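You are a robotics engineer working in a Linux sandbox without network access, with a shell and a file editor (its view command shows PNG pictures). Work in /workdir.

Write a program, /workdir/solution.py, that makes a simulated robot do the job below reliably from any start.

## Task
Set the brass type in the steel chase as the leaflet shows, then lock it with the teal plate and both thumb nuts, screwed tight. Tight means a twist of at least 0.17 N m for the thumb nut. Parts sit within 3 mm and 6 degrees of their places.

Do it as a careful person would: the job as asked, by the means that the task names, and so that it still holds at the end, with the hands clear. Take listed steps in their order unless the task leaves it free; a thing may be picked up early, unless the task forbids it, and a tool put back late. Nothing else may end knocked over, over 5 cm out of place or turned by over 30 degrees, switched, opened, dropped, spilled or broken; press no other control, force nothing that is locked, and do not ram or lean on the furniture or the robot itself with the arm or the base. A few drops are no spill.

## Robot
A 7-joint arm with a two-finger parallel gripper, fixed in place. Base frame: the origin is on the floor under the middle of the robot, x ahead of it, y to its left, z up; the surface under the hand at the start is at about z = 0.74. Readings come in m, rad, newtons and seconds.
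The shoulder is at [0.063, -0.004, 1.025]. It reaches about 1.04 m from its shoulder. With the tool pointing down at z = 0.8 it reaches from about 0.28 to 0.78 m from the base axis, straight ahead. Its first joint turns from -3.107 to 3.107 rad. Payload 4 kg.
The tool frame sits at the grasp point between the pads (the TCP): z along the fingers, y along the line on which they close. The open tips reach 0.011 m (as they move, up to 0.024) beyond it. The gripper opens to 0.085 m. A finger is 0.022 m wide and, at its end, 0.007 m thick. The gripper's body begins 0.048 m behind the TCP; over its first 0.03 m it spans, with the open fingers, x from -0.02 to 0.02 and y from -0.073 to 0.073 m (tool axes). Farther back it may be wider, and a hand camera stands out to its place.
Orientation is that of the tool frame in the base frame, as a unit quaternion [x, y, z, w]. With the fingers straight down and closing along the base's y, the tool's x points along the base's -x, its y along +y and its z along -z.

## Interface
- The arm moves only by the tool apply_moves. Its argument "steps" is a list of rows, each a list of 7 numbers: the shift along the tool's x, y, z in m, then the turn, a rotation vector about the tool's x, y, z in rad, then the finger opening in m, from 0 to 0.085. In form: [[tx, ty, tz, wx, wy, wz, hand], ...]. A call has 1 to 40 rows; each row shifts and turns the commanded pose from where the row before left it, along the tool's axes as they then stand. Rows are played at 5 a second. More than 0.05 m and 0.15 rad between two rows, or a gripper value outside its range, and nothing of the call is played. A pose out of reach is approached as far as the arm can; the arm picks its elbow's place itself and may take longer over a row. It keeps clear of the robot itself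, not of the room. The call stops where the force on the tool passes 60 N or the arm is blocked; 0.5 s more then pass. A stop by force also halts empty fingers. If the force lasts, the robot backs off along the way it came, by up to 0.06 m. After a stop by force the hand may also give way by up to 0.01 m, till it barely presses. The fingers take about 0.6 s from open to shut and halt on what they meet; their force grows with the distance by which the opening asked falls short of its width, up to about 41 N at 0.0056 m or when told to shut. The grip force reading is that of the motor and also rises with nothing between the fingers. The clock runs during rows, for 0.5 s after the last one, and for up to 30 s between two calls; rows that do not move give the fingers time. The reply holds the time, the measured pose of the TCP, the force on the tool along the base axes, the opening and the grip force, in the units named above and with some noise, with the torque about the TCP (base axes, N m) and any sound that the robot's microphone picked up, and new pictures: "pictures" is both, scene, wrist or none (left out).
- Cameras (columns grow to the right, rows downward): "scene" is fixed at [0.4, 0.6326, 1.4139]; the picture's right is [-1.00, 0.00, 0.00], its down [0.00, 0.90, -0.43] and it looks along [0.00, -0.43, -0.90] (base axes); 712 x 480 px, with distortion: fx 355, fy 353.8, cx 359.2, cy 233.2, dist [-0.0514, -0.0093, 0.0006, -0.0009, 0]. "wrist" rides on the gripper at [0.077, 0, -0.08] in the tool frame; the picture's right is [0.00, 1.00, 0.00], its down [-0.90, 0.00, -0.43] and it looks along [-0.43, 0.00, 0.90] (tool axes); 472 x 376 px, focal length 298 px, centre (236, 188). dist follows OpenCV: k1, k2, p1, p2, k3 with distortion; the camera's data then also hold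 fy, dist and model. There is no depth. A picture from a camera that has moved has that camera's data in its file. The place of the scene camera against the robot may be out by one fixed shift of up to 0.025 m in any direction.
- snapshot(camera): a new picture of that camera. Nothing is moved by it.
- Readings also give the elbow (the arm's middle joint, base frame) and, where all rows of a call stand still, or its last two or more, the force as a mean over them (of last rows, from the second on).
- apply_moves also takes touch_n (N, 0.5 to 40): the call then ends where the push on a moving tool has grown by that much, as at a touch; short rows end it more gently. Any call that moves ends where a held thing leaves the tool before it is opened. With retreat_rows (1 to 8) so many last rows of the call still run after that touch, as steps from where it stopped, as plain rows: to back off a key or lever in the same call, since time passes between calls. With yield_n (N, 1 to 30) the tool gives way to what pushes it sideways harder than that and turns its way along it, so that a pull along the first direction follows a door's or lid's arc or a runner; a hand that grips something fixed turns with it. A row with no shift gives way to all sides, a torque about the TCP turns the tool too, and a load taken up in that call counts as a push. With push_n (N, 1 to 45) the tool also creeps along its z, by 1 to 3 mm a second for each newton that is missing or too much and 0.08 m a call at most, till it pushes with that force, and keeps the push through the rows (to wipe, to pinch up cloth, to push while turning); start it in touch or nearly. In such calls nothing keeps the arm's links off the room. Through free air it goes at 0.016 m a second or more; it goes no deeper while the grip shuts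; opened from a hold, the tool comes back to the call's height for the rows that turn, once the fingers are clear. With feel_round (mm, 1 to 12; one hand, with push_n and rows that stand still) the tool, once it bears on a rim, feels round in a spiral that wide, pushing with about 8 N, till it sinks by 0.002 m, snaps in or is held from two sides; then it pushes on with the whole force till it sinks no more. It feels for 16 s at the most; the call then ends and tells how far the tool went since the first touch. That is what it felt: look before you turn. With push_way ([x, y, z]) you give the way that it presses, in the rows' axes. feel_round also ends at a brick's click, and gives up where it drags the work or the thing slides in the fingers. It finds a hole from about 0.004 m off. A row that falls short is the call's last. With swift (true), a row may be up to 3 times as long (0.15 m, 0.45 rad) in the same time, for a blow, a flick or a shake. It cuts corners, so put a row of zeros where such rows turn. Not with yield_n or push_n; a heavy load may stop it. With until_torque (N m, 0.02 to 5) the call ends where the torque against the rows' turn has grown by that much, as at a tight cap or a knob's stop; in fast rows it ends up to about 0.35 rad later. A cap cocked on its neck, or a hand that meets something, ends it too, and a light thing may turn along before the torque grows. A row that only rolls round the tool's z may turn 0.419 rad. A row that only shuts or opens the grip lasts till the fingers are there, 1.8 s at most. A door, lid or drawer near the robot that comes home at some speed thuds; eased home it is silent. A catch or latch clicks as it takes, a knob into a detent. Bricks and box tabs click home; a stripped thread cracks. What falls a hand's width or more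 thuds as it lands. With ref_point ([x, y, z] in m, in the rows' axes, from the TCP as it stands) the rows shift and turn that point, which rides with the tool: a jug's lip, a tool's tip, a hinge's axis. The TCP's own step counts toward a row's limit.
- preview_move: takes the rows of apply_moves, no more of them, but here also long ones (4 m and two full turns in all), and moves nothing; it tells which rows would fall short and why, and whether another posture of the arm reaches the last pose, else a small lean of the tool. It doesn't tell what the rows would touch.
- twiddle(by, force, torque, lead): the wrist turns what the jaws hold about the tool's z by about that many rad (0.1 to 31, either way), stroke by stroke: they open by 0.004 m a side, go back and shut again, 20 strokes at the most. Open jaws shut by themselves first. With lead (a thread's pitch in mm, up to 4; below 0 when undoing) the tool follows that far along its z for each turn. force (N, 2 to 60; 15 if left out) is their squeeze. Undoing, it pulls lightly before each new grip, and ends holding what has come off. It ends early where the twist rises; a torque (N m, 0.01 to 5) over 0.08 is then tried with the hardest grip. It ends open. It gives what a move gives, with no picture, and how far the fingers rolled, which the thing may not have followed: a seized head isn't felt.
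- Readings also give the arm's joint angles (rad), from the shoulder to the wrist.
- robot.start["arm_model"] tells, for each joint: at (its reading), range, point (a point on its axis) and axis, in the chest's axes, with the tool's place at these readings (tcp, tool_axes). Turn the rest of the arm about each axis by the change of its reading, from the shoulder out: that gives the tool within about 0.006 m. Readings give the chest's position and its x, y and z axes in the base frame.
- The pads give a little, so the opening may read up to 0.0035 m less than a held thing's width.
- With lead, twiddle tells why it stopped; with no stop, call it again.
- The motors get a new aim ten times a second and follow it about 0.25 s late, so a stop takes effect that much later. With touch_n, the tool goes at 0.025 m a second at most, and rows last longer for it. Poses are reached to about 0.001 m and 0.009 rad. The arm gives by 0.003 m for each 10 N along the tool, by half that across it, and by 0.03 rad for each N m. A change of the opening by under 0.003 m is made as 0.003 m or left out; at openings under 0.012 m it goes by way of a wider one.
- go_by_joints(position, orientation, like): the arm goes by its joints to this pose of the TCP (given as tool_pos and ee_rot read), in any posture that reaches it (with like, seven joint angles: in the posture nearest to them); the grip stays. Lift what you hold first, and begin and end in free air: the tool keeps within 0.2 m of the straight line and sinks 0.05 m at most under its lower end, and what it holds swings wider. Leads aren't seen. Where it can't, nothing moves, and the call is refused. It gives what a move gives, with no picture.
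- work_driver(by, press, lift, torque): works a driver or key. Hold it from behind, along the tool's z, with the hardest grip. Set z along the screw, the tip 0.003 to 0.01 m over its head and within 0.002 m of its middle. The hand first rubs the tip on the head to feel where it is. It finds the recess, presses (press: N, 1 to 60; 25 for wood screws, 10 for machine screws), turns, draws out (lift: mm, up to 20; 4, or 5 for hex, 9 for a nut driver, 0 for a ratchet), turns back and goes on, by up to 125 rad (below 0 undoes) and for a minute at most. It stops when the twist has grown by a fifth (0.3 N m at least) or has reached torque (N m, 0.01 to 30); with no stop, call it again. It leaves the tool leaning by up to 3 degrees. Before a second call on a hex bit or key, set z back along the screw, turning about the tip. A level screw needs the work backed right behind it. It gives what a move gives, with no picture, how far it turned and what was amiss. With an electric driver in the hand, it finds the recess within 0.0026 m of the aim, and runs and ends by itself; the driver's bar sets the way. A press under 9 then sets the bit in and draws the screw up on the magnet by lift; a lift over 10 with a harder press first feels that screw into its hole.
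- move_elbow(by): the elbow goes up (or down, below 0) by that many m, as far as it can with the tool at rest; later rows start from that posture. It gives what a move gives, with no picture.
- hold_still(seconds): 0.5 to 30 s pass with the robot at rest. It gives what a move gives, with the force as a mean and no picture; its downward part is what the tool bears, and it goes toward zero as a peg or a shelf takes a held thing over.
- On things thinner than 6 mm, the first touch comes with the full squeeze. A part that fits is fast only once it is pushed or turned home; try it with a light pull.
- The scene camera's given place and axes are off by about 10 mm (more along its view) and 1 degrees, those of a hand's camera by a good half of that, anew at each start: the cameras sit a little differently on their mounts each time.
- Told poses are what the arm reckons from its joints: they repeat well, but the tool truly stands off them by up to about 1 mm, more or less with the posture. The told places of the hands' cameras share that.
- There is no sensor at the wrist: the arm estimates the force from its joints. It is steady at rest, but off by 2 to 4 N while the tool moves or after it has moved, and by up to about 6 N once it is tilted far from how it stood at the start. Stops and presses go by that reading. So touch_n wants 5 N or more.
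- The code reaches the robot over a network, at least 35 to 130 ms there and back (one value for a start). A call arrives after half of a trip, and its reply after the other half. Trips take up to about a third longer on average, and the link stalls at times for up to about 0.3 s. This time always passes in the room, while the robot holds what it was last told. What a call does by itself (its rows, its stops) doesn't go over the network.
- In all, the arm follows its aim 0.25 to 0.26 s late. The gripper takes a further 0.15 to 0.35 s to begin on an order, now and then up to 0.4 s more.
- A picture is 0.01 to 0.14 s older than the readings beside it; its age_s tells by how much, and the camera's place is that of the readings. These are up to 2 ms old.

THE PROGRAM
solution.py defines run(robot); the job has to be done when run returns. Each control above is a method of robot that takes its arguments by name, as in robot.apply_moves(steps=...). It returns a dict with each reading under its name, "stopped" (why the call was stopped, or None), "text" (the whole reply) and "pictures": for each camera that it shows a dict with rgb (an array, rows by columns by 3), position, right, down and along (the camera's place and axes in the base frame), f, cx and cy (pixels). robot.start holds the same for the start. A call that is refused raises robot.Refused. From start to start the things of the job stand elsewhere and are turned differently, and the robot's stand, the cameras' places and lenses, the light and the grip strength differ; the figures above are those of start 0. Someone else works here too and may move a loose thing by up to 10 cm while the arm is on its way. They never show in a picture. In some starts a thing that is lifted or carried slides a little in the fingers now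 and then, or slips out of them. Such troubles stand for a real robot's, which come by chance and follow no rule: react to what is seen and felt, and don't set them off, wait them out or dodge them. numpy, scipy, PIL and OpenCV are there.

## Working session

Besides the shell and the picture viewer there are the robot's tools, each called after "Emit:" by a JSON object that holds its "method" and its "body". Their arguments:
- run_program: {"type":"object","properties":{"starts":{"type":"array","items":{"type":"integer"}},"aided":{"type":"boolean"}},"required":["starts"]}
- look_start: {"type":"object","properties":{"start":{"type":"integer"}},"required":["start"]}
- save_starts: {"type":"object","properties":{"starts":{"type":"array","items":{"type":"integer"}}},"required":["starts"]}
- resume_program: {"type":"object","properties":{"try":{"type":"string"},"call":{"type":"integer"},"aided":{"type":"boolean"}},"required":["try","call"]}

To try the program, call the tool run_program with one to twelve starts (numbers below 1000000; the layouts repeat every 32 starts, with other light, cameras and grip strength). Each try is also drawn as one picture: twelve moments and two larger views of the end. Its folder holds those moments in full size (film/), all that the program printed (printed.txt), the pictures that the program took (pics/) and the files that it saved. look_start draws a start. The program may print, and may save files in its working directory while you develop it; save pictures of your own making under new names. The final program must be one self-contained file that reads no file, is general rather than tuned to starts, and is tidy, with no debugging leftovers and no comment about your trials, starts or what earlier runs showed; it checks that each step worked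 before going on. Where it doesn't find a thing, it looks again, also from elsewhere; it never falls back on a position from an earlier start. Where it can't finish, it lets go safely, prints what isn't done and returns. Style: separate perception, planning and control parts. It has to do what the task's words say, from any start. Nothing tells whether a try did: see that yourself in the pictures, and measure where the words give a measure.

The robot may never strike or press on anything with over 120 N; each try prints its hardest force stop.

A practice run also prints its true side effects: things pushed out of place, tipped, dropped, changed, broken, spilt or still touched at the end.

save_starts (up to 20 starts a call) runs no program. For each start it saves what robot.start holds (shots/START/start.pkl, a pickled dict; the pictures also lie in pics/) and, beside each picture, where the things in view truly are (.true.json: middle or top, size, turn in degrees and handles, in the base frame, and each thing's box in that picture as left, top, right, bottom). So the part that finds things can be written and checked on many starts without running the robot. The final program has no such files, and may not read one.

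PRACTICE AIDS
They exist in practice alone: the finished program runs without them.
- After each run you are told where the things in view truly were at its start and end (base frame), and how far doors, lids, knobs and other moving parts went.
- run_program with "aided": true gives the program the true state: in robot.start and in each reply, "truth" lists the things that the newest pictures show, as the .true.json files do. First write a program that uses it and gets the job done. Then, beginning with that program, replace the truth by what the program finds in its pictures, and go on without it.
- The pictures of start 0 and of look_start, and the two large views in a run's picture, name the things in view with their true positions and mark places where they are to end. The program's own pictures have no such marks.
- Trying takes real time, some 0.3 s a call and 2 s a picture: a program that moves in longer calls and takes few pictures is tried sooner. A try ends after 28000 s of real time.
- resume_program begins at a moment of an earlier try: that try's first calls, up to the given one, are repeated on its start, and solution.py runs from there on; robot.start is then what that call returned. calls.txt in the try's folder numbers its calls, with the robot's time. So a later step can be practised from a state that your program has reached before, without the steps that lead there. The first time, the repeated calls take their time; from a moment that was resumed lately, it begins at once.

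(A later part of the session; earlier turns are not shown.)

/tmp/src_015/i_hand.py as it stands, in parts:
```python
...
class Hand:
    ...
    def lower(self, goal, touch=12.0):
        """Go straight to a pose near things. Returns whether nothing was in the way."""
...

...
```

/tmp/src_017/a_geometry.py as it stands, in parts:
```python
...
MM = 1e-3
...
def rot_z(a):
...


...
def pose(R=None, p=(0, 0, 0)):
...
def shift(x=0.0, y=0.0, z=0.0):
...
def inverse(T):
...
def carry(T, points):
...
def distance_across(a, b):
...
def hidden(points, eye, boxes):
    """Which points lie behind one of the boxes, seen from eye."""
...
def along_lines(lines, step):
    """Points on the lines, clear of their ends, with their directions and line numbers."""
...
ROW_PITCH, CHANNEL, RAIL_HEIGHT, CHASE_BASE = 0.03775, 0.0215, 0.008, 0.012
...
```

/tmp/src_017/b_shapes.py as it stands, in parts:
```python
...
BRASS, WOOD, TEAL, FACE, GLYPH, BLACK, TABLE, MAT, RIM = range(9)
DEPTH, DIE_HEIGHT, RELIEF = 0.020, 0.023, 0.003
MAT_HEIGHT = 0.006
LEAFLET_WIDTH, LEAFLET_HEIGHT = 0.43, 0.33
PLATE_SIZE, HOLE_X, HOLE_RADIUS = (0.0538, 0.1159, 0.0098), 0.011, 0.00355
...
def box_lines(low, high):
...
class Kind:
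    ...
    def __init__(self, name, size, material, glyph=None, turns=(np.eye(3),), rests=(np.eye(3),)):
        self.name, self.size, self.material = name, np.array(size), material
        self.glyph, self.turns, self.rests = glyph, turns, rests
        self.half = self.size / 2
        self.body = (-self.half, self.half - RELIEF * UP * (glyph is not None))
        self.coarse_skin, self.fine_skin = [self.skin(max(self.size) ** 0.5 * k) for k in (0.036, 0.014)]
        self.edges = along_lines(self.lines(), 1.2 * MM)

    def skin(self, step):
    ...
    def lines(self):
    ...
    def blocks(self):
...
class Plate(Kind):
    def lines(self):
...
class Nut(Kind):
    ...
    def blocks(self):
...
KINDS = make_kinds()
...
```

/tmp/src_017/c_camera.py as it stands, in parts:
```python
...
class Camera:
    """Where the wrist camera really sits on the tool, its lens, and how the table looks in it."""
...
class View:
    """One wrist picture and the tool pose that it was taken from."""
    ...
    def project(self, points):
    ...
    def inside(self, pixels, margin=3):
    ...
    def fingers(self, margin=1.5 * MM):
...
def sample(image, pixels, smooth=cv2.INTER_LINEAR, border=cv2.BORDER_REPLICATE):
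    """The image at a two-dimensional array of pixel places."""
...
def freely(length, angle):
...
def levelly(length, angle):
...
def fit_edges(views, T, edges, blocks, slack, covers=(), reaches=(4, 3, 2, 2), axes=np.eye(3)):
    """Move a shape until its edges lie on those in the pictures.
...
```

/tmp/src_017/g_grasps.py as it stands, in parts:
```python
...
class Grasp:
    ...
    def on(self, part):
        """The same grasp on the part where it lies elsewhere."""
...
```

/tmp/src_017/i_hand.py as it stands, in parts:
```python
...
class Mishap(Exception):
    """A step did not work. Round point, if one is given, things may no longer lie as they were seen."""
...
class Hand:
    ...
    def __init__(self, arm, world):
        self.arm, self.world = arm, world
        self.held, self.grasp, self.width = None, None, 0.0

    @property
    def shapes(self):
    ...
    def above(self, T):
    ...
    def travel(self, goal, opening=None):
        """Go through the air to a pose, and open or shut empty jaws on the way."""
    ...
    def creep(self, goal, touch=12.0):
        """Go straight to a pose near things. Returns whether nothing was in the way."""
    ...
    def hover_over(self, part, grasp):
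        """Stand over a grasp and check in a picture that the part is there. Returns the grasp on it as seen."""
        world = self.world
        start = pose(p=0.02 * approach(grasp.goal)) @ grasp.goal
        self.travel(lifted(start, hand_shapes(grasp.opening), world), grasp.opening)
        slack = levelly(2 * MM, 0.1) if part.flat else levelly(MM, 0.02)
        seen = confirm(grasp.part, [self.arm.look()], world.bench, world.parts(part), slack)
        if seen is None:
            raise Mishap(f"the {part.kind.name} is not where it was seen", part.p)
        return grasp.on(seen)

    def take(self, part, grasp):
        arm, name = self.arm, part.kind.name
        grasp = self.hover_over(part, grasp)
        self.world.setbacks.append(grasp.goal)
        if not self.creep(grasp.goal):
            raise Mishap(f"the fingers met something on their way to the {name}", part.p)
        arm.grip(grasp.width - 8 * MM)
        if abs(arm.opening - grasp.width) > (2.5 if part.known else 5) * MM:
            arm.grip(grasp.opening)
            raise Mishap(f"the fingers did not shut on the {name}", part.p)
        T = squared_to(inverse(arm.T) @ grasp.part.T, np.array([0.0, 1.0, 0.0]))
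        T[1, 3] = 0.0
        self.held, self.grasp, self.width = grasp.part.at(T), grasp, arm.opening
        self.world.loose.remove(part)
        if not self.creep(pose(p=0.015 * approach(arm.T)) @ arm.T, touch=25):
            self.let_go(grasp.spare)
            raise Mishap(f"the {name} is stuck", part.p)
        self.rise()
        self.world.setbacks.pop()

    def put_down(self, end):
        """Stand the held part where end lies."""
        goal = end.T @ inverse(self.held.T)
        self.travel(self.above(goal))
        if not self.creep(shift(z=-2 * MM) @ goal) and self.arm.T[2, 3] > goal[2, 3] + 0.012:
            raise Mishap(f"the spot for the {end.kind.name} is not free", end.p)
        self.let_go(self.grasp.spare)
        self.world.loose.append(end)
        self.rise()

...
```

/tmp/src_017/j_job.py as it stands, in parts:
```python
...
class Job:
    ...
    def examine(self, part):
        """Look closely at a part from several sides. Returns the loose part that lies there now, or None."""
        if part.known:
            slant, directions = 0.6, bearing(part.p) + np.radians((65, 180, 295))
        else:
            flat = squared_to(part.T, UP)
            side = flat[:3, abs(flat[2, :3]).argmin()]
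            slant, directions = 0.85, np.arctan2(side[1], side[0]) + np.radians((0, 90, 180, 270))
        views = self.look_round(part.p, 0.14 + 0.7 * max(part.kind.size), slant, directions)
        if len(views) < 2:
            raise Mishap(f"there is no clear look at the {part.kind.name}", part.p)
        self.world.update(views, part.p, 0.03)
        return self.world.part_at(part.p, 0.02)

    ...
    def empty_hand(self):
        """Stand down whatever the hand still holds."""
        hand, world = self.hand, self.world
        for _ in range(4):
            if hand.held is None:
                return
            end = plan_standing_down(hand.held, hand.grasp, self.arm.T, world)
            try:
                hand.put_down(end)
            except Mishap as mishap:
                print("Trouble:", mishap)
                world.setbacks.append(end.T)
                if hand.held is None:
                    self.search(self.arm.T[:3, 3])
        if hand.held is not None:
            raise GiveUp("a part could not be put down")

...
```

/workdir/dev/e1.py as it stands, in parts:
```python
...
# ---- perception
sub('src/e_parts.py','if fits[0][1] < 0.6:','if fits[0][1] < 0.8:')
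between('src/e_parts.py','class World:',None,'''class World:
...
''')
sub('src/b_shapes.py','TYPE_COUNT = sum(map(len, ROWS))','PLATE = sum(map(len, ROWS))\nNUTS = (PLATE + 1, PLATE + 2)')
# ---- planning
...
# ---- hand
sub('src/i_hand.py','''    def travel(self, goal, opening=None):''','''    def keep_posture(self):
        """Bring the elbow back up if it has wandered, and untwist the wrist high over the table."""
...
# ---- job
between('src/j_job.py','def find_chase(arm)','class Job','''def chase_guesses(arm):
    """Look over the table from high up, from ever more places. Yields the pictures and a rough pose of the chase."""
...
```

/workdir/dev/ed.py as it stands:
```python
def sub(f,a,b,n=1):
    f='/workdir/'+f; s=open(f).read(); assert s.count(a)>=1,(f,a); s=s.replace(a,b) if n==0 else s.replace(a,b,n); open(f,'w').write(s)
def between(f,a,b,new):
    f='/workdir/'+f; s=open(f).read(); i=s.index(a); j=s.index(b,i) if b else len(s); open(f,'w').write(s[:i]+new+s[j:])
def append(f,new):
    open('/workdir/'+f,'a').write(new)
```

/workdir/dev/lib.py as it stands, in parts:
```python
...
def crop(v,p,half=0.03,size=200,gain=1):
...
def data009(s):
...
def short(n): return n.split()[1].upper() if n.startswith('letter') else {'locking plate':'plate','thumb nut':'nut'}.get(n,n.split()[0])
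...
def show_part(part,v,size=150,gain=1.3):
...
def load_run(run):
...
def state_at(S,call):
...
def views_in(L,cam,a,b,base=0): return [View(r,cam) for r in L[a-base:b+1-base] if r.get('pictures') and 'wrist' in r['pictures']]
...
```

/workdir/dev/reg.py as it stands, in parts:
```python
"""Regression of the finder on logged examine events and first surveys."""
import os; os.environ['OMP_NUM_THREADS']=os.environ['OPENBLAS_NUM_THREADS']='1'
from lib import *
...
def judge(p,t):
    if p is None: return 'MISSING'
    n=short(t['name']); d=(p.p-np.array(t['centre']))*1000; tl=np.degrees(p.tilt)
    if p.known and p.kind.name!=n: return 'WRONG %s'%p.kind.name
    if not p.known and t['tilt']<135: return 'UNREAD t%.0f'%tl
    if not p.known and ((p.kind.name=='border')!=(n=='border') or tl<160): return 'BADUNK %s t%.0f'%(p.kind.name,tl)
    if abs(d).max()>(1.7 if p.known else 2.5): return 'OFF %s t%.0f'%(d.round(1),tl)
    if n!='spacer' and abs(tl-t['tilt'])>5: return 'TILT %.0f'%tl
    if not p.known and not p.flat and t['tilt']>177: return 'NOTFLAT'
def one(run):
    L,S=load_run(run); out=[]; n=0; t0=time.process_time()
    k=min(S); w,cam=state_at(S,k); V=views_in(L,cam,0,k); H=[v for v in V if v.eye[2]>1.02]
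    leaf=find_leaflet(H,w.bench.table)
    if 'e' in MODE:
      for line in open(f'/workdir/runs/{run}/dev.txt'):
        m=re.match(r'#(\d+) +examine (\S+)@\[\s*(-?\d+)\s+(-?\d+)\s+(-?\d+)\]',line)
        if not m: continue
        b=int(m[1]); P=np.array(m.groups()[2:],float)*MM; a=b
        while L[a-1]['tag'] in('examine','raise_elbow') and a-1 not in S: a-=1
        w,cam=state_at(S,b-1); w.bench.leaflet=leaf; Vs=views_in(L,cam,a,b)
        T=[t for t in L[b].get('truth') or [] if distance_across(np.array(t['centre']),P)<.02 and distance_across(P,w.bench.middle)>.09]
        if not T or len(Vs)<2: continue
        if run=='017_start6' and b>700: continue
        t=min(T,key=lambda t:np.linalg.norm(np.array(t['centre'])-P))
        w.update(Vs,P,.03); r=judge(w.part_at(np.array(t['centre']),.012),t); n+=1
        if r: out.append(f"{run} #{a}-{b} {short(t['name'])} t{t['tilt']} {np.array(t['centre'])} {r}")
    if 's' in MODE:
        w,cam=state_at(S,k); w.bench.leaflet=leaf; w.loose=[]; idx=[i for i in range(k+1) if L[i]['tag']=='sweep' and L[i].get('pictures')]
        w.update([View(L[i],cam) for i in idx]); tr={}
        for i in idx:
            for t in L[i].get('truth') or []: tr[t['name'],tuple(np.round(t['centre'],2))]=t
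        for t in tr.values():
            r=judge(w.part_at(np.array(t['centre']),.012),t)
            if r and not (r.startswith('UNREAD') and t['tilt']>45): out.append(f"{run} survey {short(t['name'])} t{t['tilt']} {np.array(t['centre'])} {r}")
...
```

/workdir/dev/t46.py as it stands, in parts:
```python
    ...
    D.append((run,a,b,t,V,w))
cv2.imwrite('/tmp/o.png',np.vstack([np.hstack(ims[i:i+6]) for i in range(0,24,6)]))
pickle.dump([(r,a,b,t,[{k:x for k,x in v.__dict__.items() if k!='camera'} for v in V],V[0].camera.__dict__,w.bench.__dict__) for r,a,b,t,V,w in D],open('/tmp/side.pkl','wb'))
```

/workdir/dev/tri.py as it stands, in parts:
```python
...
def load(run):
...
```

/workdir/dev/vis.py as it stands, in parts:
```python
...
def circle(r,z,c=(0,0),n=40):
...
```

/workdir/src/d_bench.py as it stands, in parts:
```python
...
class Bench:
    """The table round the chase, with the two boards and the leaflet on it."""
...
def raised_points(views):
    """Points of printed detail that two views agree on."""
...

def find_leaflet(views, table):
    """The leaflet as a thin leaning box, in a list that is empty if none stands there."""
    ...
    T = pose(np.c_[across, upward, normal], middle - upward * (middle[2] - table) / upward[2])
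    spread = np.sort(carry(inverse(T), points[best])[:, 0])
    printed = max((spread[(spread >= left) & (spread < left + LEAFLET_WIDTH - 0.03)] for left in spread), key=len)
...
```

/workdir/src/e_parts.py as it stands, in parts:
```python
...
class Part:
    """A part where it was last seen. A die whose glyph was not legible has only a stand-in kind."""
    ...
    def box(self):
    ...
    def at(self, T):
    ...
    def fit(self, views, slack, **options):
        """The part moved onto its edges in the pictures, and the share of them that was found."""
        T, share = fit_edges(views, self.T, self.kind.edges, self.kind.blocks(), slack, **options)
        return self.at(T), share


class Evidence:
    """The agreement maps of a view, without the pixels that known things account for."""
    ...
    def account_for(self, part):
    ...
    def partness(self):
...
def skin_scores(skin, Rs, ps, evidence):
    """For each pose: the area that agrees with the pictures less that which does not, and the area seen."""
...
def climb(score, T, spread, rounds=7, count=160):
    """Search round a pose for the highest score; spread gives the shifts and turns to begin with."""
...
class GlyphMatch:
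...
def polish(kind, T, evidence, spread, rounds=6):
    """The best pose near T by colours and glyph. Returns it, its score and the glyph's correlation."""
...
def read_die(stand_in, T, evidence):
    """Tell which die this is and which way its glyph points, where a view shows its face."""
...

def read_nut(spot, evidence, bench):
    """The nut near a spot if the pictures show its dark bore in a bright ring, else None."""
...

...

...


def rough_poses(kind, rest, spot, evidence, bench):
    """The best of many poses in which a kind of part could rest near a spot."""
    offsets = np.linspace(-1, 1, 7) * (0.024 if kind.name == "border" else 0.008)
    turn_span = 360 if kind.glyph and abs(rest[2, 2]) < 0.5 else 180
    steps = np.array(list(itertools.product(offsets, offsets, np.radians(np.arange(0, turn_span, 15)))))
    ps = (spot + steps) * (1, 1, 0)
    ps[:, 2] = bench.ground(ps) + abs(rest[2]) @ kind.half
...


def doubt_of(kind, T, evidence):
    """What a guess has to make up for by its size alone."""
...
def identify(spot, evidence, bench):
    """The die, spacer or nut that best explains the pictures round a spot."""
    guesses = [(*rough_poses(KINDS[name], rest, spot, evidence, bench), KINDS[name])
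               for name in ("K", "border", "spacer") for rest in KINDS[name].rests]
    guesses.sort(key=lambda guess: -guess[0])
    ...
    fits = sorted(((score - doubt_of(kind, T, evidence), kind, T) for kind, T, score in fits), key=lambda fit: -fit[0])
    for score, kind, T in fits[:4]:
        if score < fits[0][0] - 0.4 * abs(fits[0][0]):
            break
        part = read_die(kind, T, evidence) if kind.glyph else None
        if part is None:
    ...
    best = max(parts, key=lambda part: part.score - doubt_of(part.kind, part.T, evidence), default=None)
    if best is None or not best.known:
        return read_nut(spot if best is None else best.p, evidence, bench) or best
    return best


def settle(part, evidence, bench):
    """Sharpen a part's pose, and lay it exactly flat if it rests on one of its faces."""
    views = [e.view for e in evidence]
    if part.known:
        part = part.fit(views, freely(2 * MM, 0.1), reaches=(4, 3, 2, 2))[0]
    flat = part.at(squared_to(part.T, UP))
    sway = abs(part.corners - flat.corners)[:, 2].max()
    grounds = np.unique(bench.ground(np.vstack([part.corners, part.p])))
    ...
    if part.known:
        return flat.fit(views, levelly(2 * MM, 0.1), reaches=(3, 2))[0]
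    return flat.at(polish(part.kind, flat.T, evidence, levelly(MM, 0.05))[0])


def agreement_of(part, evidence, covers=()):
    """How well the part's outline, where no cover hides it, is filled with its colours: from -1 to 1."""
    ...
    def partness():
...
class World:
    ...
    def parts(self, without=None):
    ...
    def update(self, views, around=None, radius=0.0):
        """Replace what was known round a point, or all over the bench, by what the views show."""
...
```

```bash
cd /workdir/dev; cp /tmp/src_017/e_parts.py ../src/e_parts.py; cat > t48.py <<'E'
"""Collect all examine events of dies that are not face up."""
from lib import *
import re
D=[]
for r in sorted(glob.glob('/workdir/runs/01[57]_*')):
    run=os.path.basename(r); L,S=load_run(run)
    for line in open(r+'/dev.txt'):
        m=re.match(r'#(\d+) +examine (\S+)@\[\s*(-?\d+)\s+(-?\d+)\s+(-?\d+)\]',line)
        if not m: continue
        b=int(m[1]); P=np.array(m.groups()[2:],float)*MM; a=b
        while L[a-1]['tag'] in('examine','raise_elbow') and a-1 not in S: a-=1
        T=[t for t in L[b].get('truth') or [] if distance_across(np.array(t['centre']),P)<.012 and t['tilt']>45 and 'spacer' not in t['name']]
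        if not T or run=='017_start6' and b>640: continue
        w,cam=state_at(S,b-1); V=views_in(L,cam,a,b)
        D.append((run,a,b,T[0],[{k:(x.astype(np.uint8) if k=='rgb' else x) for k,x in v.__dict__.items() if k not in('camera','light')} for v in V],cam.__dict__,w.bench.__dict__,[(p.kind.name,p.T) for p in w.parts() if distance_across(p.p,P)>.012]))
pickle.dump(D,open('/workdir/dev/side.pkl','wb')); print(len(D),sum(d[3]['tilt']>135 for d in D))
E
python3 t48.py
python3 - <<'E'
from ed import *
f='src/e_parts.py'
sub(f,'''        T, share = fit_edges(views, self.T, self.kind.edges, self.kind.blocks(), slack, **options)
''','''        edges = self.kind.edges if self.known else self.kind.outline
        T, share = fit_edges(views, self.T, edges, self.kind.blocks(), slack, **options)
''')
sub('src/b_shapes.py','''        self.edges = along_lines(self.lines(), 1.2 * MM)
''','''        self.edges, self.outline = [along_lines(lines, 1.2 * MM) for lines in (self.lines(), box_lines(*self.body))]
''')
sub(f,'''def read_nut(spot''','''def face_contrast(kind, T, evidence):
    """How strongly light and dark mix where a die in this pose has its face: about 0 on a plain side, 1 at most."""
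    cells = np.array(list(itertools.product(np.linspace(-0.75, 0.75, 12), repeat=2)))
    points = carry(T, np.c_[cells * kind.half[:2], np.full(len(cells), kind.body[1][2])])
    contrasts = [0.0]
    for e in evidence:
        to_eye, pixels = e.view.eye - points[0], e.view.project(points)[None]
        usable = sample(e.partness()[..., 0], pixels, border=cv2.BORDER_CONSTANT) > 0.3
        if to_eye @ T[:3, 2] > 0.25 * np.linalg.norm(to_eye) and usable.mean() > 0.4:
            dark, bright = np.percentile(sample(e.view.light, pixels)[usable], (12, 80))
            contrasts.append(1 - dark / (bright + 1))
    return max(contrasts)


def find_face(part, evidence):
    """A die whose glyph was not read, turned so that its face is on the side that shows one, or else hidden."""
    kind, views = part.kind, [e.view for e in evidence]
    middle = shift(z=-RELIEF / 2)
    body = part.fit(views, freely(2 * MM, 0.2), reaches=(6, 4, 3))[0].T @ middle
    sides = [body @ pose(R) @ inverse(middle) for R in kind.rests]
    contrasts = [face_contrast(kind, T, evidence) for T in sides]
    DBG.append(np.round(contrasts,2))
    T = sides[np.argmax(contrasts)] if max(contrasts) > 0.6 else min(sides, key=lambda T: T[2, 2])
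    twins = [part.at(T @ pose(rot_z(angle))) for angle in ((0,) if kind.name == "border" else (0, np.pi / 2))]
    best = max((twin.fit(views, freely(MM, 0.1)) for twin in twins), key=lambda fit: fit[1])[0]
    return read_die(kind, best.T, evidence) or best


def read_nut(spot''')
sub(f,'''    if best is None or not best.known:
        return read_nut(spot if best is None else best.p, evidence, bench) or best
    return best
''','''    if best is None:
        return read_nut(spot, evidence, bench)
    return best if best.known else read_nut(best.p, evidence, bench) or find_face(best, evidence)
''')
E
cat > t47.py <<'E'
import os; os.environ['OMP_NUM_THREADS']=os.environ['OPENBLAS_NUM_THREADS']='1'
from lib import *
import lib, multiprocessing as mp
cv2.setNumThreads(1)
D=pickle.load(open('/workdir/dev/side.pkl','rb')); lib.DBG=[]
def one(k):
    run,a,b,t,Vd,c,bd,others=D[k]
    cam=Camera.__new__(Camera); cam.__dict__.update(c); B=Bench.__new__(Bench); B.__dict__.update(bd); V=[]
    for d in Vd:
        v=View.__new__(View); v.__dict__.update(d); v.camera=cam; v.rgb=v.rgb.astype(np.float32); v.light=np.minimum(v.rgb[...,0],v.rgb[...,1])**np.float32(1.5); V.append(v)
    ev=[Evidence(v,B) for v in V]; lib.DBG.clear()
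    for e,(n,T) in itertools.product(ev,others): e.account_for(Part(KINDS[n],T))
    p=np.array(t['centre']); P=identify(p+(.002,-.002,0),ev,B); P=settle(P,ev,B); tl=np.degrees(P.tilt)
    bad=(P.known and P.kind.name!=short(t['name'])) or abs(tl-t['tilt'])>5 or abs(P.p-p).max()>.0022
    v=max(V,key=lambda v:P.T[:3,2]@(v.eye-P.p)/np.linalg.norm(v.eye-P.p)); im=show_part(P,v,135); cv2.putText(im,str(k),(2,12),0,.45,(0,0,255))
    return f"{k} {run} {a} {short(t['name'])} t{t['tilt']} -> {P.kind.name+('' if P.known else '?')} t{tl:.0f} {((P.p-p)*1000).round(1)} {lib.DBG} {'xxx' if bad else ''}",im,bad,P.known,t['tilt']
with mp.Pool(2) as pool: R=pool.map(one,range(len(D)))
for r in R:
    if r[2] or len(sys.argv)>1 and not r[3]: print(r[0])
print(len(R),'bad',sum(r[2] for r in R),'read',sum(r[3] for r in R))
ims=[r[1] for r in R if not r[3] and r[4]<135 or r[2]]; ims+=[ims[0]*0]*(-len(ims)%8)
cv2.imwrite('/tmp/o.png',np.vstack([np.hstack(ims[i:i+8]) for i in range(0,len(ims),8)]))
E
python3 t47.py v
```

```text
50 3
0 015_start0 217 T t90 -> K? t180 [-0.3 -0.2 -3.7] [array([0.  , 0.21, 0.35, 0.  , 0.37, 0.36])] xxx
4 015_start1 197 H t90 -> K? t180 [-0.2  0.5  0.9] [array([0.  , 0.15, 0.21, 0.21, 0.  , 0.22])] xxx
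5 015_start1 217 H t90 -> K? t90 [ 0.  -1.  -0.6] [array([0.98, 0.24, 0.  , 0.18, 0.28, 0.25])] 
11 015_start9 484 Y t90 -> K? t90 [ 1.1  0.9 -0.3] [array([0.  , 0.13, 0.33, 0.9 , 0.3 , 0.3 ])] 
14 017_start10 167 A t90 -> K? t90 [-1.2 -1.  -0.3] [array([0.92, 0.16, 0.32, 0.23, 0.14, 0.  ])] 
16 017_start12 122 N t90 -> K? t90 [ 0.3 -0.2 -1.1] [array([0.  , 0.23, 0.28, 0.78, 0.27, 0.28])] 
18 017_start13 96 N t90 -> K? t90 [ 0.1 -0.5 -0.7] [array([0.91, 0.22, 0.22, 0.22, 0.  , 0.16])] 
19 017_start13 115 K t90 -> K? t90 [0.  0.2 0.3] [array([0.  , 0.2 , 0.37, 0.83, 0.22, 0.31])] 
20 017_start13 143 K t90 -> K? t90 [-0.5  0.   0.3] [array([0.  , 0.09, 0.52, 0.75, 0.31, 0.35])] 
24 017_start2 216 T t90 -> K? t179 [ 0.3  2.2 -3.6] [array([0.  , 0.34, 0.31, 0.4 , 0.17, 0.  ])] xxx
26 017_start2 254 T t90 -> K? t90 [-1.1 -0.4  0.7] [array([0.  , 0.06, 0.82, 0.31, 0.35, 0.35])] 
29 017_start2 321 T t90 -> K? t90 [-1.3 -0.4  0.7] [array([0.  , 0.07, 0.82, 0.31, 0.33, 0.35])] 
31 017_start2 492 O t90 -> K? t90 [-0.   0.4 -1.3] [array([0.  , 0.28, 0.3 , 0.64, 0.29, 0.17])] 
33 017_start3 312 U t90 -> K? t90 [ 0.9  0.4 -2.2] [array([0.95, 0.2 , 0.  , 0.12, 0.29, 0.24])] xxx
36 017_start6 471 O t90 -> K? t90 [-0.7  1.7 -0.6] [array([0.  , 0.12, 0.98, 0.25, 0.25, 0.15])] 
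38 017_start6 510 O t180 -> K? t180 [ 0.   0.1 -1.1] [array([0.  , 0.13, 0.13, 0.1 , 0.13, 0.07])] 
40 017_start6 553 O t180 -> K? t180 [-0.3 -0.2 -1.1] [array([0.  , 0.12, 0.08, 0.12, 0.1 , 0.09])] 
42 017_start6 595 O t180 -> K? t180 [ 0.2  0.2 -1.1] [array([0.  , 0.11, 0.13, 0.12, 0.11, 0.07])] 
50 bad 4 read 32
```

View /tmp/o.png

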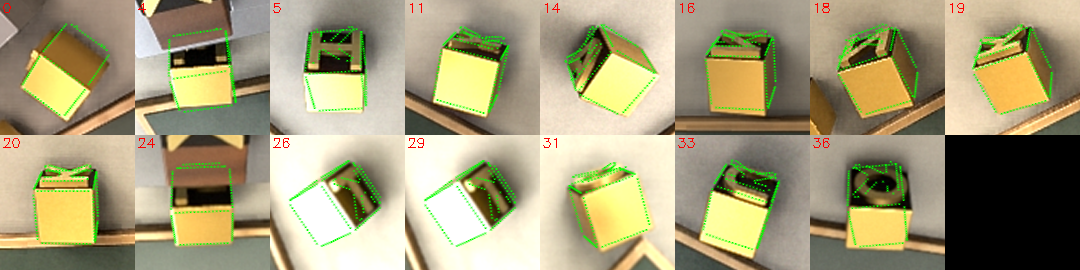

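```bash
cd /workdir/dev; python3 - <<'E'
from ed import *
f='src/e_parts.py'
sub(f,'''    DBG.append(np.round(contrasts,2))
''','')
sub(f,'''> 0.6 else min(sides''','''> 0.55 else min(sides''')
sub(f,'''    twins = [part.at(T @ pose(rot_z(angle))) for angle in ((0,) if kind.name == "border" else (0, np.pi / 2))]
    best = max((twin.fit(views, freely(MM, 0.1)) for twin in twins), key=lambda fit: fit[1])[0]
    return read_die(kind, best.T, evidence) or best
''','''    guesses = [("border", 0)] if kind.name == "border" else itertools.product("TKO", (0, np.pi / 2))
    twins = [Part(KINDS[name], T @ pose(rot_z(angle)), part.score, known=False) for name, angle in guesses]
    best = max((twin.fit(views, freely(2 * MM, 0.2), reaches=(6, 4, 3, 2)) for twin in twins), key=lambda fit: fit[1])[0]
    return read_die(best.kind, best.T, evidence) or best
''')
sub(f,'''    if part.known:
        part = part.fit(views, freely(2 * MM, 0.1), reaches=(4, 3, 2, 2))[0]
''','''    part = part.fit(views, freely(2 * MM, 0.1), reaches=(4, 3, 2, 2))[0]
''')
sub(f,'''    if part.known:
        return flat.fit(views, levelly(2 * MM, 0.1), reaches=(3, 2))[0]
    return flat.at(polish(part.kind, flat.T, evidence, levelly(MM, 0.05))[0])
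''','''    return flat.fit(views, levelly(2 * MM, 0.1), reaches=(3, 2))[0]
''')
sub(f,'''               for name in ("K", "border", "spacer") for rest in KINDS[name].rests]''','''               for name, count in (("K", 4), ("border", 3), ("spacer", 2)) for rest in SIDES[:count] if name != "spacer" or True]''') if 0 else None
E
python3 t47.py v
```

```text
0 015_start0 217 T t90 -> O? t179 [-0.6  0.7 -3.4] [] xxx
4 015_start1 197 H t90 -> O? t180 [-0.7  0.8  0.9] [] xxx
11 015_start9 484 Y t90 -> K? t90 [ 0.6  0.5 -0.3] [] 
14 017_start10 167 A t90 -> T? t90 [-1.4  0.6  0.5] [] 
16 017_start12 122 N t90 -> T? t90 [-0.3 -0.2 -2.1] [] 
19 017_start13 115 K t90 -> K? t90 [-0.2  0.3  0.3] [] 
20 017_start13 143 K t90 -> K? t90 [-0.7 -0.2  0.3] [] 
24 017_start2 216 T t90 -> O? t179 [ 0.4  1.3 -3.6] [] xxx
26 017_start2 254 T t90 -> T? t90 [-0.9 -0.2 -0.3] [] 
29 017_start2 321 T t90 -> T? t90 [-0.9 -0.3 -0.3] [] 
31 017_start2 492 O t90 -> O? t90 [-0.3  0.1 -0.5] [] 
33 017_start3 312 U t90 -> O? t90 [-0.2  0.1 -1. ] [] 
36 017_start6 471 O t90 -> O? t90 [-0.2  0.1 -0.6] [] 
38 017_start6 510 O t180 -> O? t180 [-0.2 -0.3 -1.1] [] 
40 017_start6 553 O t180 -> O? t180 [-0.5 -0.2 -1.1] [] 
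42 017_start6 595 O t180 -> O? t180 [ 0.1  0.  -1.1] [] 
50 bad 3 read 34
```

View /tmp/o.png

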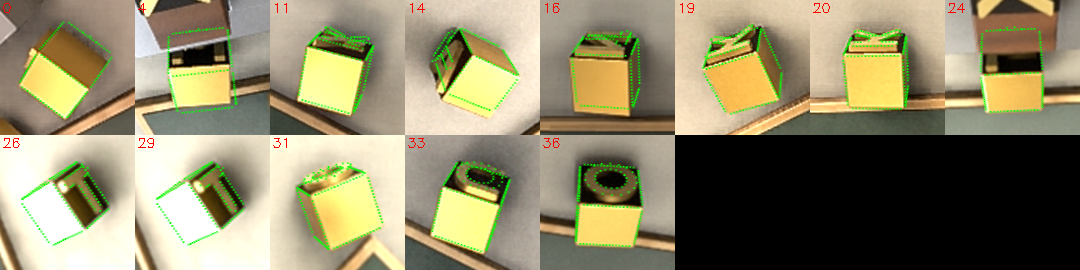

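```bash
cd /workdir/dev; python3 - <<'E'
from ed import *
f='src/e_parts.py'
sub(f,'''    turn_span = 360 if kind.glyph and abs(rest[2, 2]) < 0.5 else 180
    steps = np.array(list(itertools.product(offsets, offsets, np.radians(np.arange(0, turn_span, 15)))))
''','''    steps = np.array(list(itertools.product(offsets, offsets, np.radians(np.arange(0, 180, 15)))))
''')
sub('dev/reg.py',"if not p.known and t['tilt']<135: return 'UNREAD t%.0f'%tl","if not p.known and t['tilt']<45: return 'UNREAD t%.0f'%tl")
sub('dev/reg.py',"""((p.kind.name=='border')!=(n=='border') or tl<160)""","""((p.kind.name=='border')!=(n=='border'))""")
sub('dev/reg.py',"abs(d).max()>(1.7 if p.known else 2.5)","abs(d).max()>2.4")
E
time python3 reg.py es
```

```text
015_start0 #217-226 T t90 [0.565 0.187 0.748] OFF [-0.6  0.7 -3.4] t179
015_start0 survey U t90 [0.486 0.368 0.75 ] TILT 180
015_start0 survey 20 leaflet 0.228 {'plate': 1, 'T?': 1, 'spacer': 4, 'border': 2, 'star': 1, 'O?': 1, 'nut': 2}
015_start1 #197-206 H t90 [0.706 0.184 0.75 ] TILT 180
015_start1 survey A t90 [0.702 0.459 0.75 ] TILT 180
015_start1 survey 20 leaflet 0.226 {'plate': 1, 'spacer': 4, 'O?': 2, 'border': 2, 'star': 1, 'nut': 2}
015_start9 survey heart t90 [0.713 0.2   0.748] OFF [-0.9  0.6 -4.1] t179
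015_start9 survey Y t90 [0.72  0.265 0.749] TILT 180
015_start9 survey 20 leaflet 0.254 {'plate': 1, 'O?': 2, 'spacer': 4, 'T?': 1, 'nut': 2, 'border': 2, 'star': 1}
017_start10 survey A t90 [0.489 0.509 0.75 ] TILT 180
017_start10 survey 20 leaflet 0.228 {'plate': 1, 'spacer': 4, 'border': 2, 'O?': 1, 'nut': 2, 'star': 1}
017_start12 survey N t90 [0.717 0.287 0.75 ] OFF [-3.1  0.3 -1.1] t90
017_start12 survey 20 leaflet 0.226 {'plate': 1, 'spacer': 4, 'K?': 1, 'nut': 2, 'border': 2, 'star': 1}
017_start13 survey K t90 [0.719 0.311 0.749] OFF [-1.4  0.6 -2.5] t179
017_start13 survey N t90 [0.717 0.271 0.75 ] TILT 180
017_start13 survey border t90 [ 0.623 -0.101  0.75 ] TILT 180
017_start13 survey 20 leaflet 0.226 {'plate': 1, 'border?': 1, 'spacer': 4, 'O?': 2, 'border': 1, 'nut': 2, 'star': 1}
017_start2 #216-223 T t90 [0.601 0.289 0.748] OFF [ 0.4  1.3 -3.6] t179
017_start2 survey O t90 [0.641 0.56  0.75 ] TILT 180
017_start2 survey 20 leaflet 0.224 {'plate': 1, 'spacer': 4, 'T?': 1, 'border': 2, 'O?': 1, 'nut': 2, 'star': 1}
017_start21 survey 20 leaflet 0.224 {'plate': 1, 'spacer': 4, 'nut': 2, 'border': 2, 'star': 1}
017_start3 survey U t90 [0.669 0.316 0.751] TILT 180
017_start3 survey 20 leaflet 0.226 {'plate': 1, 'spacer': 4, 'O?': 1, 'star': 1, 'nut': 2, 'border': 2}
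017_start30 survey 20 leaflet 0.228 {'plate': 1, 'spacer': 4, 'border': 2, 'nut': 2, 'star': 1}
017_start4 survey 20 leaflet 0.224 {'plate': 1, 'spacer': 4, 'nut': 2, 'border': 2, 'star': 1}
017_start5 survey 20 leaflet 0.223 {'plate': 1, 'K?': 1, 'spacer': 4, 'nut': 2, 'border': 2}
017_start6 survey O t90 [0.482 0.41  0.75 ] TILT 180
017_start6 survey 22 leaflet 0.225 {'plate': 1, 'O?': 1, 'spacer': 4, 'nut': 2, 'star': 3, 'border': 1, 'K?': 1}
017_start7 survey A t90 [0.52 0.51 0.75] TILT 180
017_start7 survey 20 leaflet 0.226 {'plate': 1, 'O?': 1, 'star': 1, 'spacer': 4, 'border': 2, 'nut': 2}
017_start8 survey 20 leaflet 0.224 {'plate': 1, 'spacer': 4, 'border?': 1, 'nut': 2, 'border': 1, 'star': 1}
events 330 cpu 413.411338616
real	3m39.855s
user	6m34.089s
sys	0m22.265s
```

```bash
cd /workdir/dev; cat > t49.py <<'E'
from lib import *
import lib
L,S=load_run('017_start6'); k=min(S); w,cam=state_at(S,k); w.loose=[]
idx=[i for i in range(k+1) if L[i]['tag']=='sweep' and L[i].get('pictures')]; V=[View(L[i],cam) for i in idx]
_id=lib.identify
def ident(spot,ev,bench):
    p=_id(spot,ev,bench)
    if distance_across(spot,(.647,-.045,0))<.05:
        print('spot',spot,len(ev),p and (p.kind.name,p.known,p.p,p.score,agreement_of(p,ev)))
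        kind=KINDS['border']; s,T=rough_poses(kind,np.eye(3),spot,ev,bench)
        spread = freely(0.012 * max(kind.size) ** 0.4, 0.003 / max(kind.size)); spread[3:5] = 0.003 / min(kind.size[:2])
        T2,s2=climb(lambda Rs, ps: skin_scores(kind.coarse_skin, Rs, ps, ev)[0], T, spread); r=read_die(kind,T2,ev)
        print('  border',s,T[:3,3],s2,T2[:3,3],T2[:3,2],doubt_of(kind,T2,ev),r and r.score, doubt_of(p.kind,p.T,ev),polish(kind,T2,ev,freely(MM,.06))[1:])
        ims=[]
        for e in ev:
            v2=copy.copy(e.view); v2.rgb=np.dstack([e.free,e.free*(1+v2.agreement[FACE])/2,e.free*(1+v2.agreement[BRASS])/2]).astype(np.float32)*255
            ims.append(np.vstack([crop(v2,(.647,-.045,.755),0.04,200)[0],crop(e.view,(.647,-.045,.755),0.04,200)[0]]))
        if not os.path.exists('/tmp/o2.png'): cv2.imwrite('/tmp/o2.png',np.hstack(ims))
    return p
lib.identify=ident
if os.path.exists('/tmp/o2.png'): os.remove('/tmp/o2.png')
w.update(V,np.array((.647,-.045,.75)),.05)
E
python3 t49.py
```

```text
spot [ 0.637 -0.029  0.753] 4 ('border', True, array([ 0.647, -0.045,  0.752]), 0.010321500453827365, 0.37642325350135064)
  border 0.004866110581176326 [ 0.645 -0.045  0.751] 0.006809993684049345 [ 0.646 -0.044  0.754] [-0.068  0.051  0.996] 0.005550511912898056 0.010321500453827365 0.00547766908656858 (0.010590794683014635, 0.9818109205282533)
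```

View /tmp/o2.png

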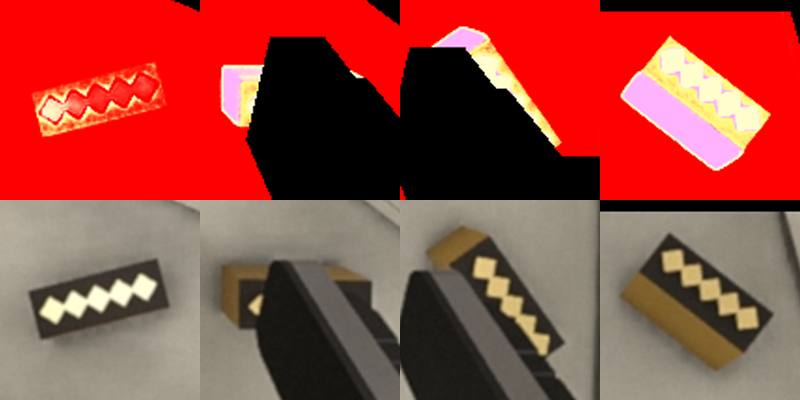

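```bash
cd /workdir/dev; python3 - <<'E'
from ed import *
f='src/e_parts.py'
sub(f,'''    for score, kind, T in fits[:4]:
        if score < fits[0][0] - 0.4 * abs(fits[0][0]):
            break
        part''','''    likely = [fit for fit in fits[:4] if fit[0] >= fits[0][0] - 0.4 * abs(fits[0][0])]
    likely += [fit for fit in fits[len(likely):] if fit[1].name == "border" and fit[2][2, 2] > 0.8]
    for score, kind, T in likely:
        part''')
sub('src/j_job.py','self.world.update(views, part.p, 0.03)','self.world.update(views, part.p, 0.04)')
sub('dev/reg.py','w.update(Vs,P,.03)','w.update(Vs,P,.04)')
E
cat > t50.py <<'E'
from lib import *
out=[]
def test(name,H,table):
    T,half=find_leaflet(H,table)[0]
    u,t=np.meshgrid(np.arange(-.36,.36,.002),np.arange(.2,-.2,-.002)); P=carry(T,np.stack([u,t,0*u+.004],-1))
    tot=np.zeros(u.shape+(3,)); n=np.zeros(u.shape)
    for v in H:
        px=v.project(P); ok=v.inside(px)&~hidden(P.reshape(-1,3),v.eye,v.fingers(.004)).reshape(u.shape)
        tot+=sample(v.rgb,px)*ok[...,None]; n+=ok
    im=(tot/np.maximum(n,1)[...,None])[...,::-1].clip(0,255).astype(np.uint8).copy()
    cv2.rectangle(im,(int(180-half[0]/.002),int(100-half[1]/.002)),(int(180+half[0]/.002),int(100+half[1]/.002)),(0,0,255))
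    Q=carry(inverse(T),raised_points(H)); Q=Q[abs(Q[:,2]-.004)<.004]
    for q in Q: cv2.circle(im,(int(180+q[0]/.002),int(100-q[1]/.002)),1,(0,255,0),-1)
    cv2.putText(im,name,(2,14),0,.5,(0,255,0)); out.append(im); print(name,len(H),half,[(v.eye*1000).round() for v in H])
for s in ('015_start9','017_start2','017_start8'):
    L,S=load_run(s); k=min(S); w,cam=state_at(S,k)
    V=views_in(L,cam,0,k); test(s,[v for v in V if v.eye[2]>1.02],w.bench.table); print(w.bench.middle)
cv2.imwrite('/tmp/o.png',np.hstack(out))
E
python3 t50.py
```

```text
015_start9 8 [0.254 0.165 0.006] [array([ 384.,    8., 1121.]), array([ 540.,  263., 1132.]), array([ 602.,   84., 1131.]), array([ 597., -108., 1131.]), array([ 676., -282., 1147.]), array([ 677., -110., 1147.]), array([ 677.,   49., 1148.]), array([ 676.,  219., 1147.])]
[ 0.612 -0.031  0.751]
017_start2 8 [0.224 0.165 0.006] [array([ 291.,  264., 1152.]), array([ 545.,  265., 1129.]), array([ 605.,   81., 1129.]), array([ 601., -110., 1129.]), array([ 624.,  -81., 1146.]), array([ 625.,   90., 1145.]), array([ 627.,  249., 1146.]), array([ 626.,  421., 1146.])]
[0.562 0.168 0.752]
017_start8 8 [0.224 0.165 0.006] [array([ 459.,  -51., 1074.]), array([ 543.,  267., 1140.]), array([ 605.,   84., 1139.]), array([ 602., -108., 1140.]), array([ 624., -233., 1157.]), array([ 623.,  -65., 1157.]), array([ 624.,   97., 1155.]), array([ 624.,  268., 1157.])]
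[0.563 0.019 0.751]
```

View /tmp/o.png

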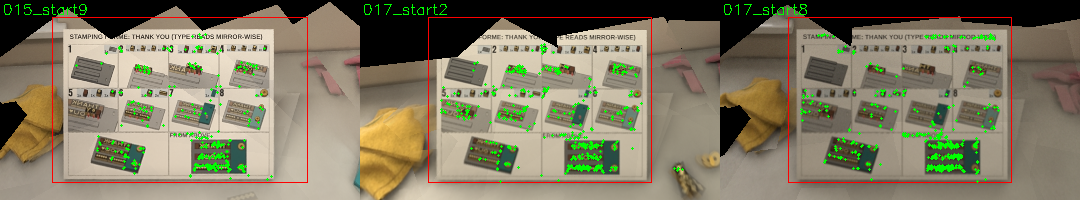

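```bash
cd /workdir/dev; python3 - <<'E'
from ed import *
f='src/d_bench.py'
s=open('/workdir/'+f).read()
i=s.index("    spread = np.sort(carry(inverse(T), points[best])[:, 0])")
s=s[:i]+'''    T = T @ shift(x=print_middle(views, T))
    return [box((-LEAFLET_WIDTH / 2, 0, -0.01), (LEAFLET_WIDTH / 2, LEAFLET_HEIGHT, 2 * MM), T)]
'''
s=s.replace('''def find_leaflet(views, table):''','''def print_middle(views, T):
    """Where along the plane T a sheet of the leaflet's width takes in the most of the detail that all views show."""
    cell = 2 * MM
    across, upward = np.meshgrid(np.arange(-0.4, 0.4, cell), np.arange(0.01, LEAFLET_HEIGHT - 0.04, cell))
    sheet = carry(T, np.stack([across, upward, 0 * across], -1))
    detail = np.full(across.shape, np.inf)
    for view in views:
        pixels = view.project(sheet)
        seen = view.inside(pixels) & ~hidden(sheet.reshape(-1, 3), view.eye, view.fingers(6 * MM)).reshape(across.shape)
        steps = cv2.morphologyEx(np.log(sample(view.rgb[..., 1], pixels) + 10), cv2.MORPH_BLACKHAT, np.ones((1, 5)))
        detail[seen] = np.minimum(detail, cv2.blur(steps, (3, 3)))[seen]
    profile = np.where(np.isfinite(detail), detail, 0).sum(0) / (np.isfinite(detail).sum(0) + 10)
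    sums = np.convolve(np.sqrt(profile), np.ones(round((LEAFLET_WIDTH - 0.03) / cell)), "same")
    return across[0, sums.argmax()]


def find_leaflet(views, table):''')
open('/workdir/'+f,'w').write(s)
sub('src/b_shapes.py','LEAFLET_WIDTH, LEAFLET_HEIGHT = 0.43, 0.33','LEAFLET_WIDTH, LEAFLET_HEIGHT = 0.445, 0.33')
s=open('t50.py').read()
s=s[:s.index("for s in ('015")]+'''for r in sorted(glob.glob('/workdir/runs/01[57]_*')):
    s=os.path.basename(r); L,S=load_run(s); k=min(S); w,cam=state_at(S,k)
    V=views_in(L,cam,0,k); test(s,[v for v in V if v.eye[2]>1.02],w.bench.table)
for s in (11,15,17,18,27):
    V,cam,C,tr=data009(s); test(str(s),[v for v in V if v.tag in('over','tall')],C[2,3]-CHASE_BASE)
cv2.imwrite('/tmp/o.png',np.vstack([np.hstack([o[:,30:-30] for o in out[i:i+4]]) for i in range(0,20,4)]))
'''
s=s.replace("    for q in Q:","    for q in []:").replace("; print(name,len(H),half,[(v.eye*1000).round() for v in H])","")
open('t50.py','w').write(s)
E
python3 t50.py
```

```text
(no output)
```

View /tmp/o.png

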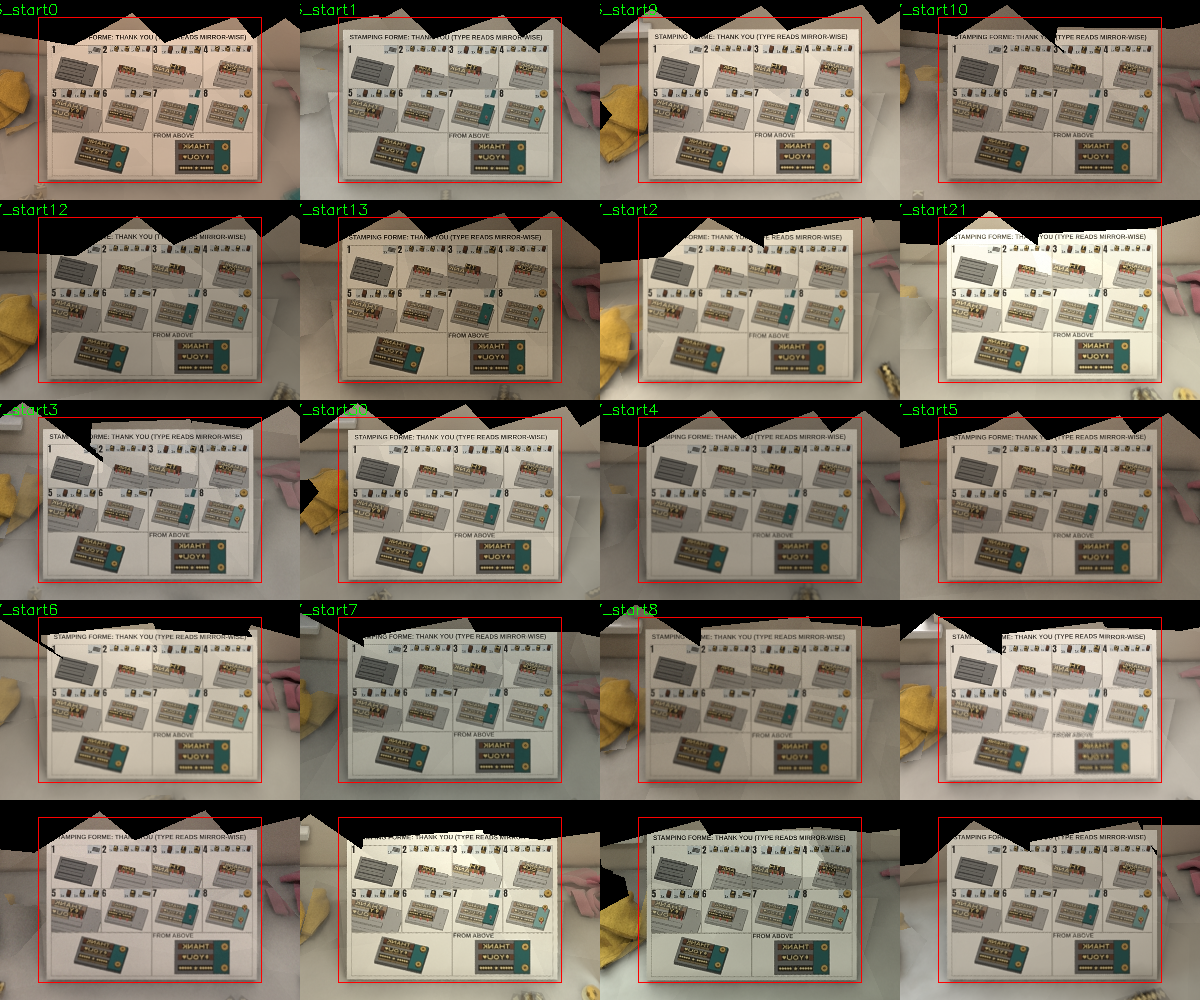

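```bash
cd /workdir/dev; python3 - <<'E'
from ed import *
f='src/i_hand.py'
sub(f,'''        self.held, self.grasp, self.width = None, None, 0.0
''','''        self.held, self.grasp, self.width = None, None, 0.0
        self.early_touch, self.missed = 0.0, []
''')
sub(f,'''        """Stand over a grasp and check in a picture that the part is there. Returns the grasp on it as seen."""''',
'''        """Stand over a grasp and check in a picture that the part is there. Returns the grasp on it as seen.

        A part that was missed from here before, and then found again, is hidden by glare rather than gone.
        """''')
sub(f,'''        if seen is None:
            raise Mishap(f"the {part.kind.name} is not where it was seen", part.p)
        return grasp.on(seen)
''','''        if seen is None and all(distance_across(part.p, point) > 5 * MM for point in self.missed):
            self.missed.append(part.p)
            raise Mishap(f"the {part.kind.name} is not where it was seen", part.p)
        return grasp.on(seen or grasp.part)
''')
sub(f,'''        self.held, self.grasp, self.width = grasp.part.at(T), grasp, arm.opening
''','''        self.held, self.grasp, self.width, self.early_touch = grasp.part.at(T), grasp, arm.opening, 0.0
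''')
sub(f,'''        """Stand the held part where end lies."""
        goal = end.T @ inverse(self.held.T)
        self.travel(self.above(goal))
        if not self.creep(shift(z=-2 * MM) @ goal) and self.arm.T[2, 3] > goal[2, 3] + 0.012:
            raise''','''        """Stand the held part where end lies. If it touches equally early on two spots, it hangs that much lower."""
        goal = end.T @ inverse(self.held.T)
        self.travel(self.above(goal))
        self.creep(shift(z=-2 * MM) @ goal)
        early = self.arm.T[2, 3] - goal[2, 3]
        if early > 0.012 and abs(early - self.early_touch) > 3 * MM:
            self.early_touch = early
            self.world.setbacks.append(end.T)
            raise''')
sub('src/j_job.py','''                world.setbacks.append(end.T)
''','''                world.setbacks.append(end.T)
''')
E
cat > t51.py <<'E'
from lib import *
for r in sorted(glob.glob('/workdir/runs/01[57]_*')):
    s=os.path.basename(r); L,S=load_run(s); first={}; last={}
    for x in L:
        for t in x.get('truth') or []:
            first.setdefault(t['name'],t); last[t['name']]=t
    print(s,[(n[-8:],first[n]['yaw'],first[n]['tilt'],t['yaw'],t['tilt']) for n,t in last.items() if 'spacer' in n],[(short(n),t['yaw']) for n,t in last.items() if short(n) in 'HNO'])
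print(last.keys()); print([t for n,t in last.items() if 'spacer' in n][0])
E
python3 t51.py
```

```text
015_start0 [('er block', 127.0, 0, 90.0, 0)] [('N', 90.0), ('H', 90.0), ('O', 90.0)]
015_start1 [('er block', 157.0, 0, -90.0, 0)] [('N', -90.0), ('H', 90.0), ('O', 90.0)]
015_start9 [('er block', -86.0, 0, 90.0, 0)] [('N', -90.0), ('H', 90.0), ('O', 90.0)]
017_start10 [('er block', 76.0, 0, -90.0, 0)] [('N', 90.0), ('H', 90.0), ('O', -90.0)]
017_start12 [('er block', 114.0, 0, 90.0, 0)] [('N', -90.0), ('H', -90.0), ('O', 90.0)]
017_start13 [('er block', -32.0, 0, 90.0, 0)] [('N', -90.0), ('H', 90.0), ('O', 90.0)]
017_start2 [('er block', -79.0, 0, -90.0, 0)] [('N', 90.0), ('H', -90.0), ('O', 90.0)]
017_start21 [('er block', -170.0, 0, -90.0, 90)] [('N', -90.0), ('H', 90.0), ('O', -90.0)]
017_start3 [('er block', 60.0, 0, 90.0, 0)] [('N', -90.0), ('H', 90.0), ('O', 90.0)]
017_start30 [('er block', 179.0, 0, -90.0, 0)] [('N', -90.0), ('H', 90.0), ('O', 90.0)]
017_start4 [('er block', -95.0, 0, 90.0, 0)] [('N', -90.0), ('H', 90.0), ('O', 90.0)]
017_start5 [('er block', -27.0, 0, -62.0, 0)] [('N', -94.0), ('H', 91.0), ('O', -178.0)]
017_start6 [('er block', -151.0, 0, -90.0, 90)] [('N', 90.0), ('H', 90.0), ('O', 70.0)]
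017_start7 [('er block', -173.0, 0, 90.0, 90)] [('N', 90.0), ('H', -90.0), ('O', 90.0)]
017_start8 [('er block', 17.0, 0, -90.0, 0)] [('N', -90.0), ('H', -90.0), ('O', 90.0)]
dict_keys(['spacer block', 'letter k die', 'letter n die', 'letter a die', 'letter h die', 'letter t die', 'heart die', 'letter u die', 'letter o die', 'letter y die', 'leaf die', 'border die', 'star die'])
{'name': 'spacer block', 'centre': [0.562, 0.096, 0.762], 'size': [0.014, 0.02, 0.02], 'yaw': -90.0, 'tilt': 0, 'foot_top_z': [0.752, 0.772]}
```

```bash
cd /workdir/dev; cat > t52.py <<'E'
from lib import *
import re
ims=[]
for run in ('017_start21','017_start6','017_start7','017_start4','017_start8'):
    L,S=load_run(run); n0=0
    for line in open(f'/workdir/runs/{run}/dev.txt'):
        m=re.match(r'#(\d+) +examine spacer\S+\s*(-?\d+)?.*-> spacer@\[\s*(-?\d+)\s+(-?\d+)\s+(-?\d+)\]',line)
        if not m: continue
        b=int(m[1]); P=np.array(m.groups()[2:],float)*MM; a=b
        while L[a-1]['tag'] in('examine','raise_elbow') and a-1 not in S: a-=1
        T=[t for t in L[b].get('truth') or [] if distance_across(np.array(t['centre']),P)<.012]
        if not T: continue
        if T[0]['tilt']<45:
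            n0+=1
            if n0>1: continue
        w,cam=state_at(S,b-1); V=views_in(L,cam,a,b)
        if len(V)<3: continue
        row=np.hstack([crop(v,P,.018,130,1.8)[0] for v in V[:3]]); cv2.putText(row,f"{run[9:]} #{b} t{T[0]['tilt']} z{P[2]*1000:.0f}",(2,12),0,.45,(0,255,0)); ims.append(row)
ims=ims[:15]; ims+=[ims[0]*0]*(-len(ims)%3)
cv2.imwrite('/tmp/o.png',np.vstack([np.hstack(ims[i:i+3]) for i in range(0,len(ims),3)]))
E
python3 t52.py
```

```text
(no output)
```

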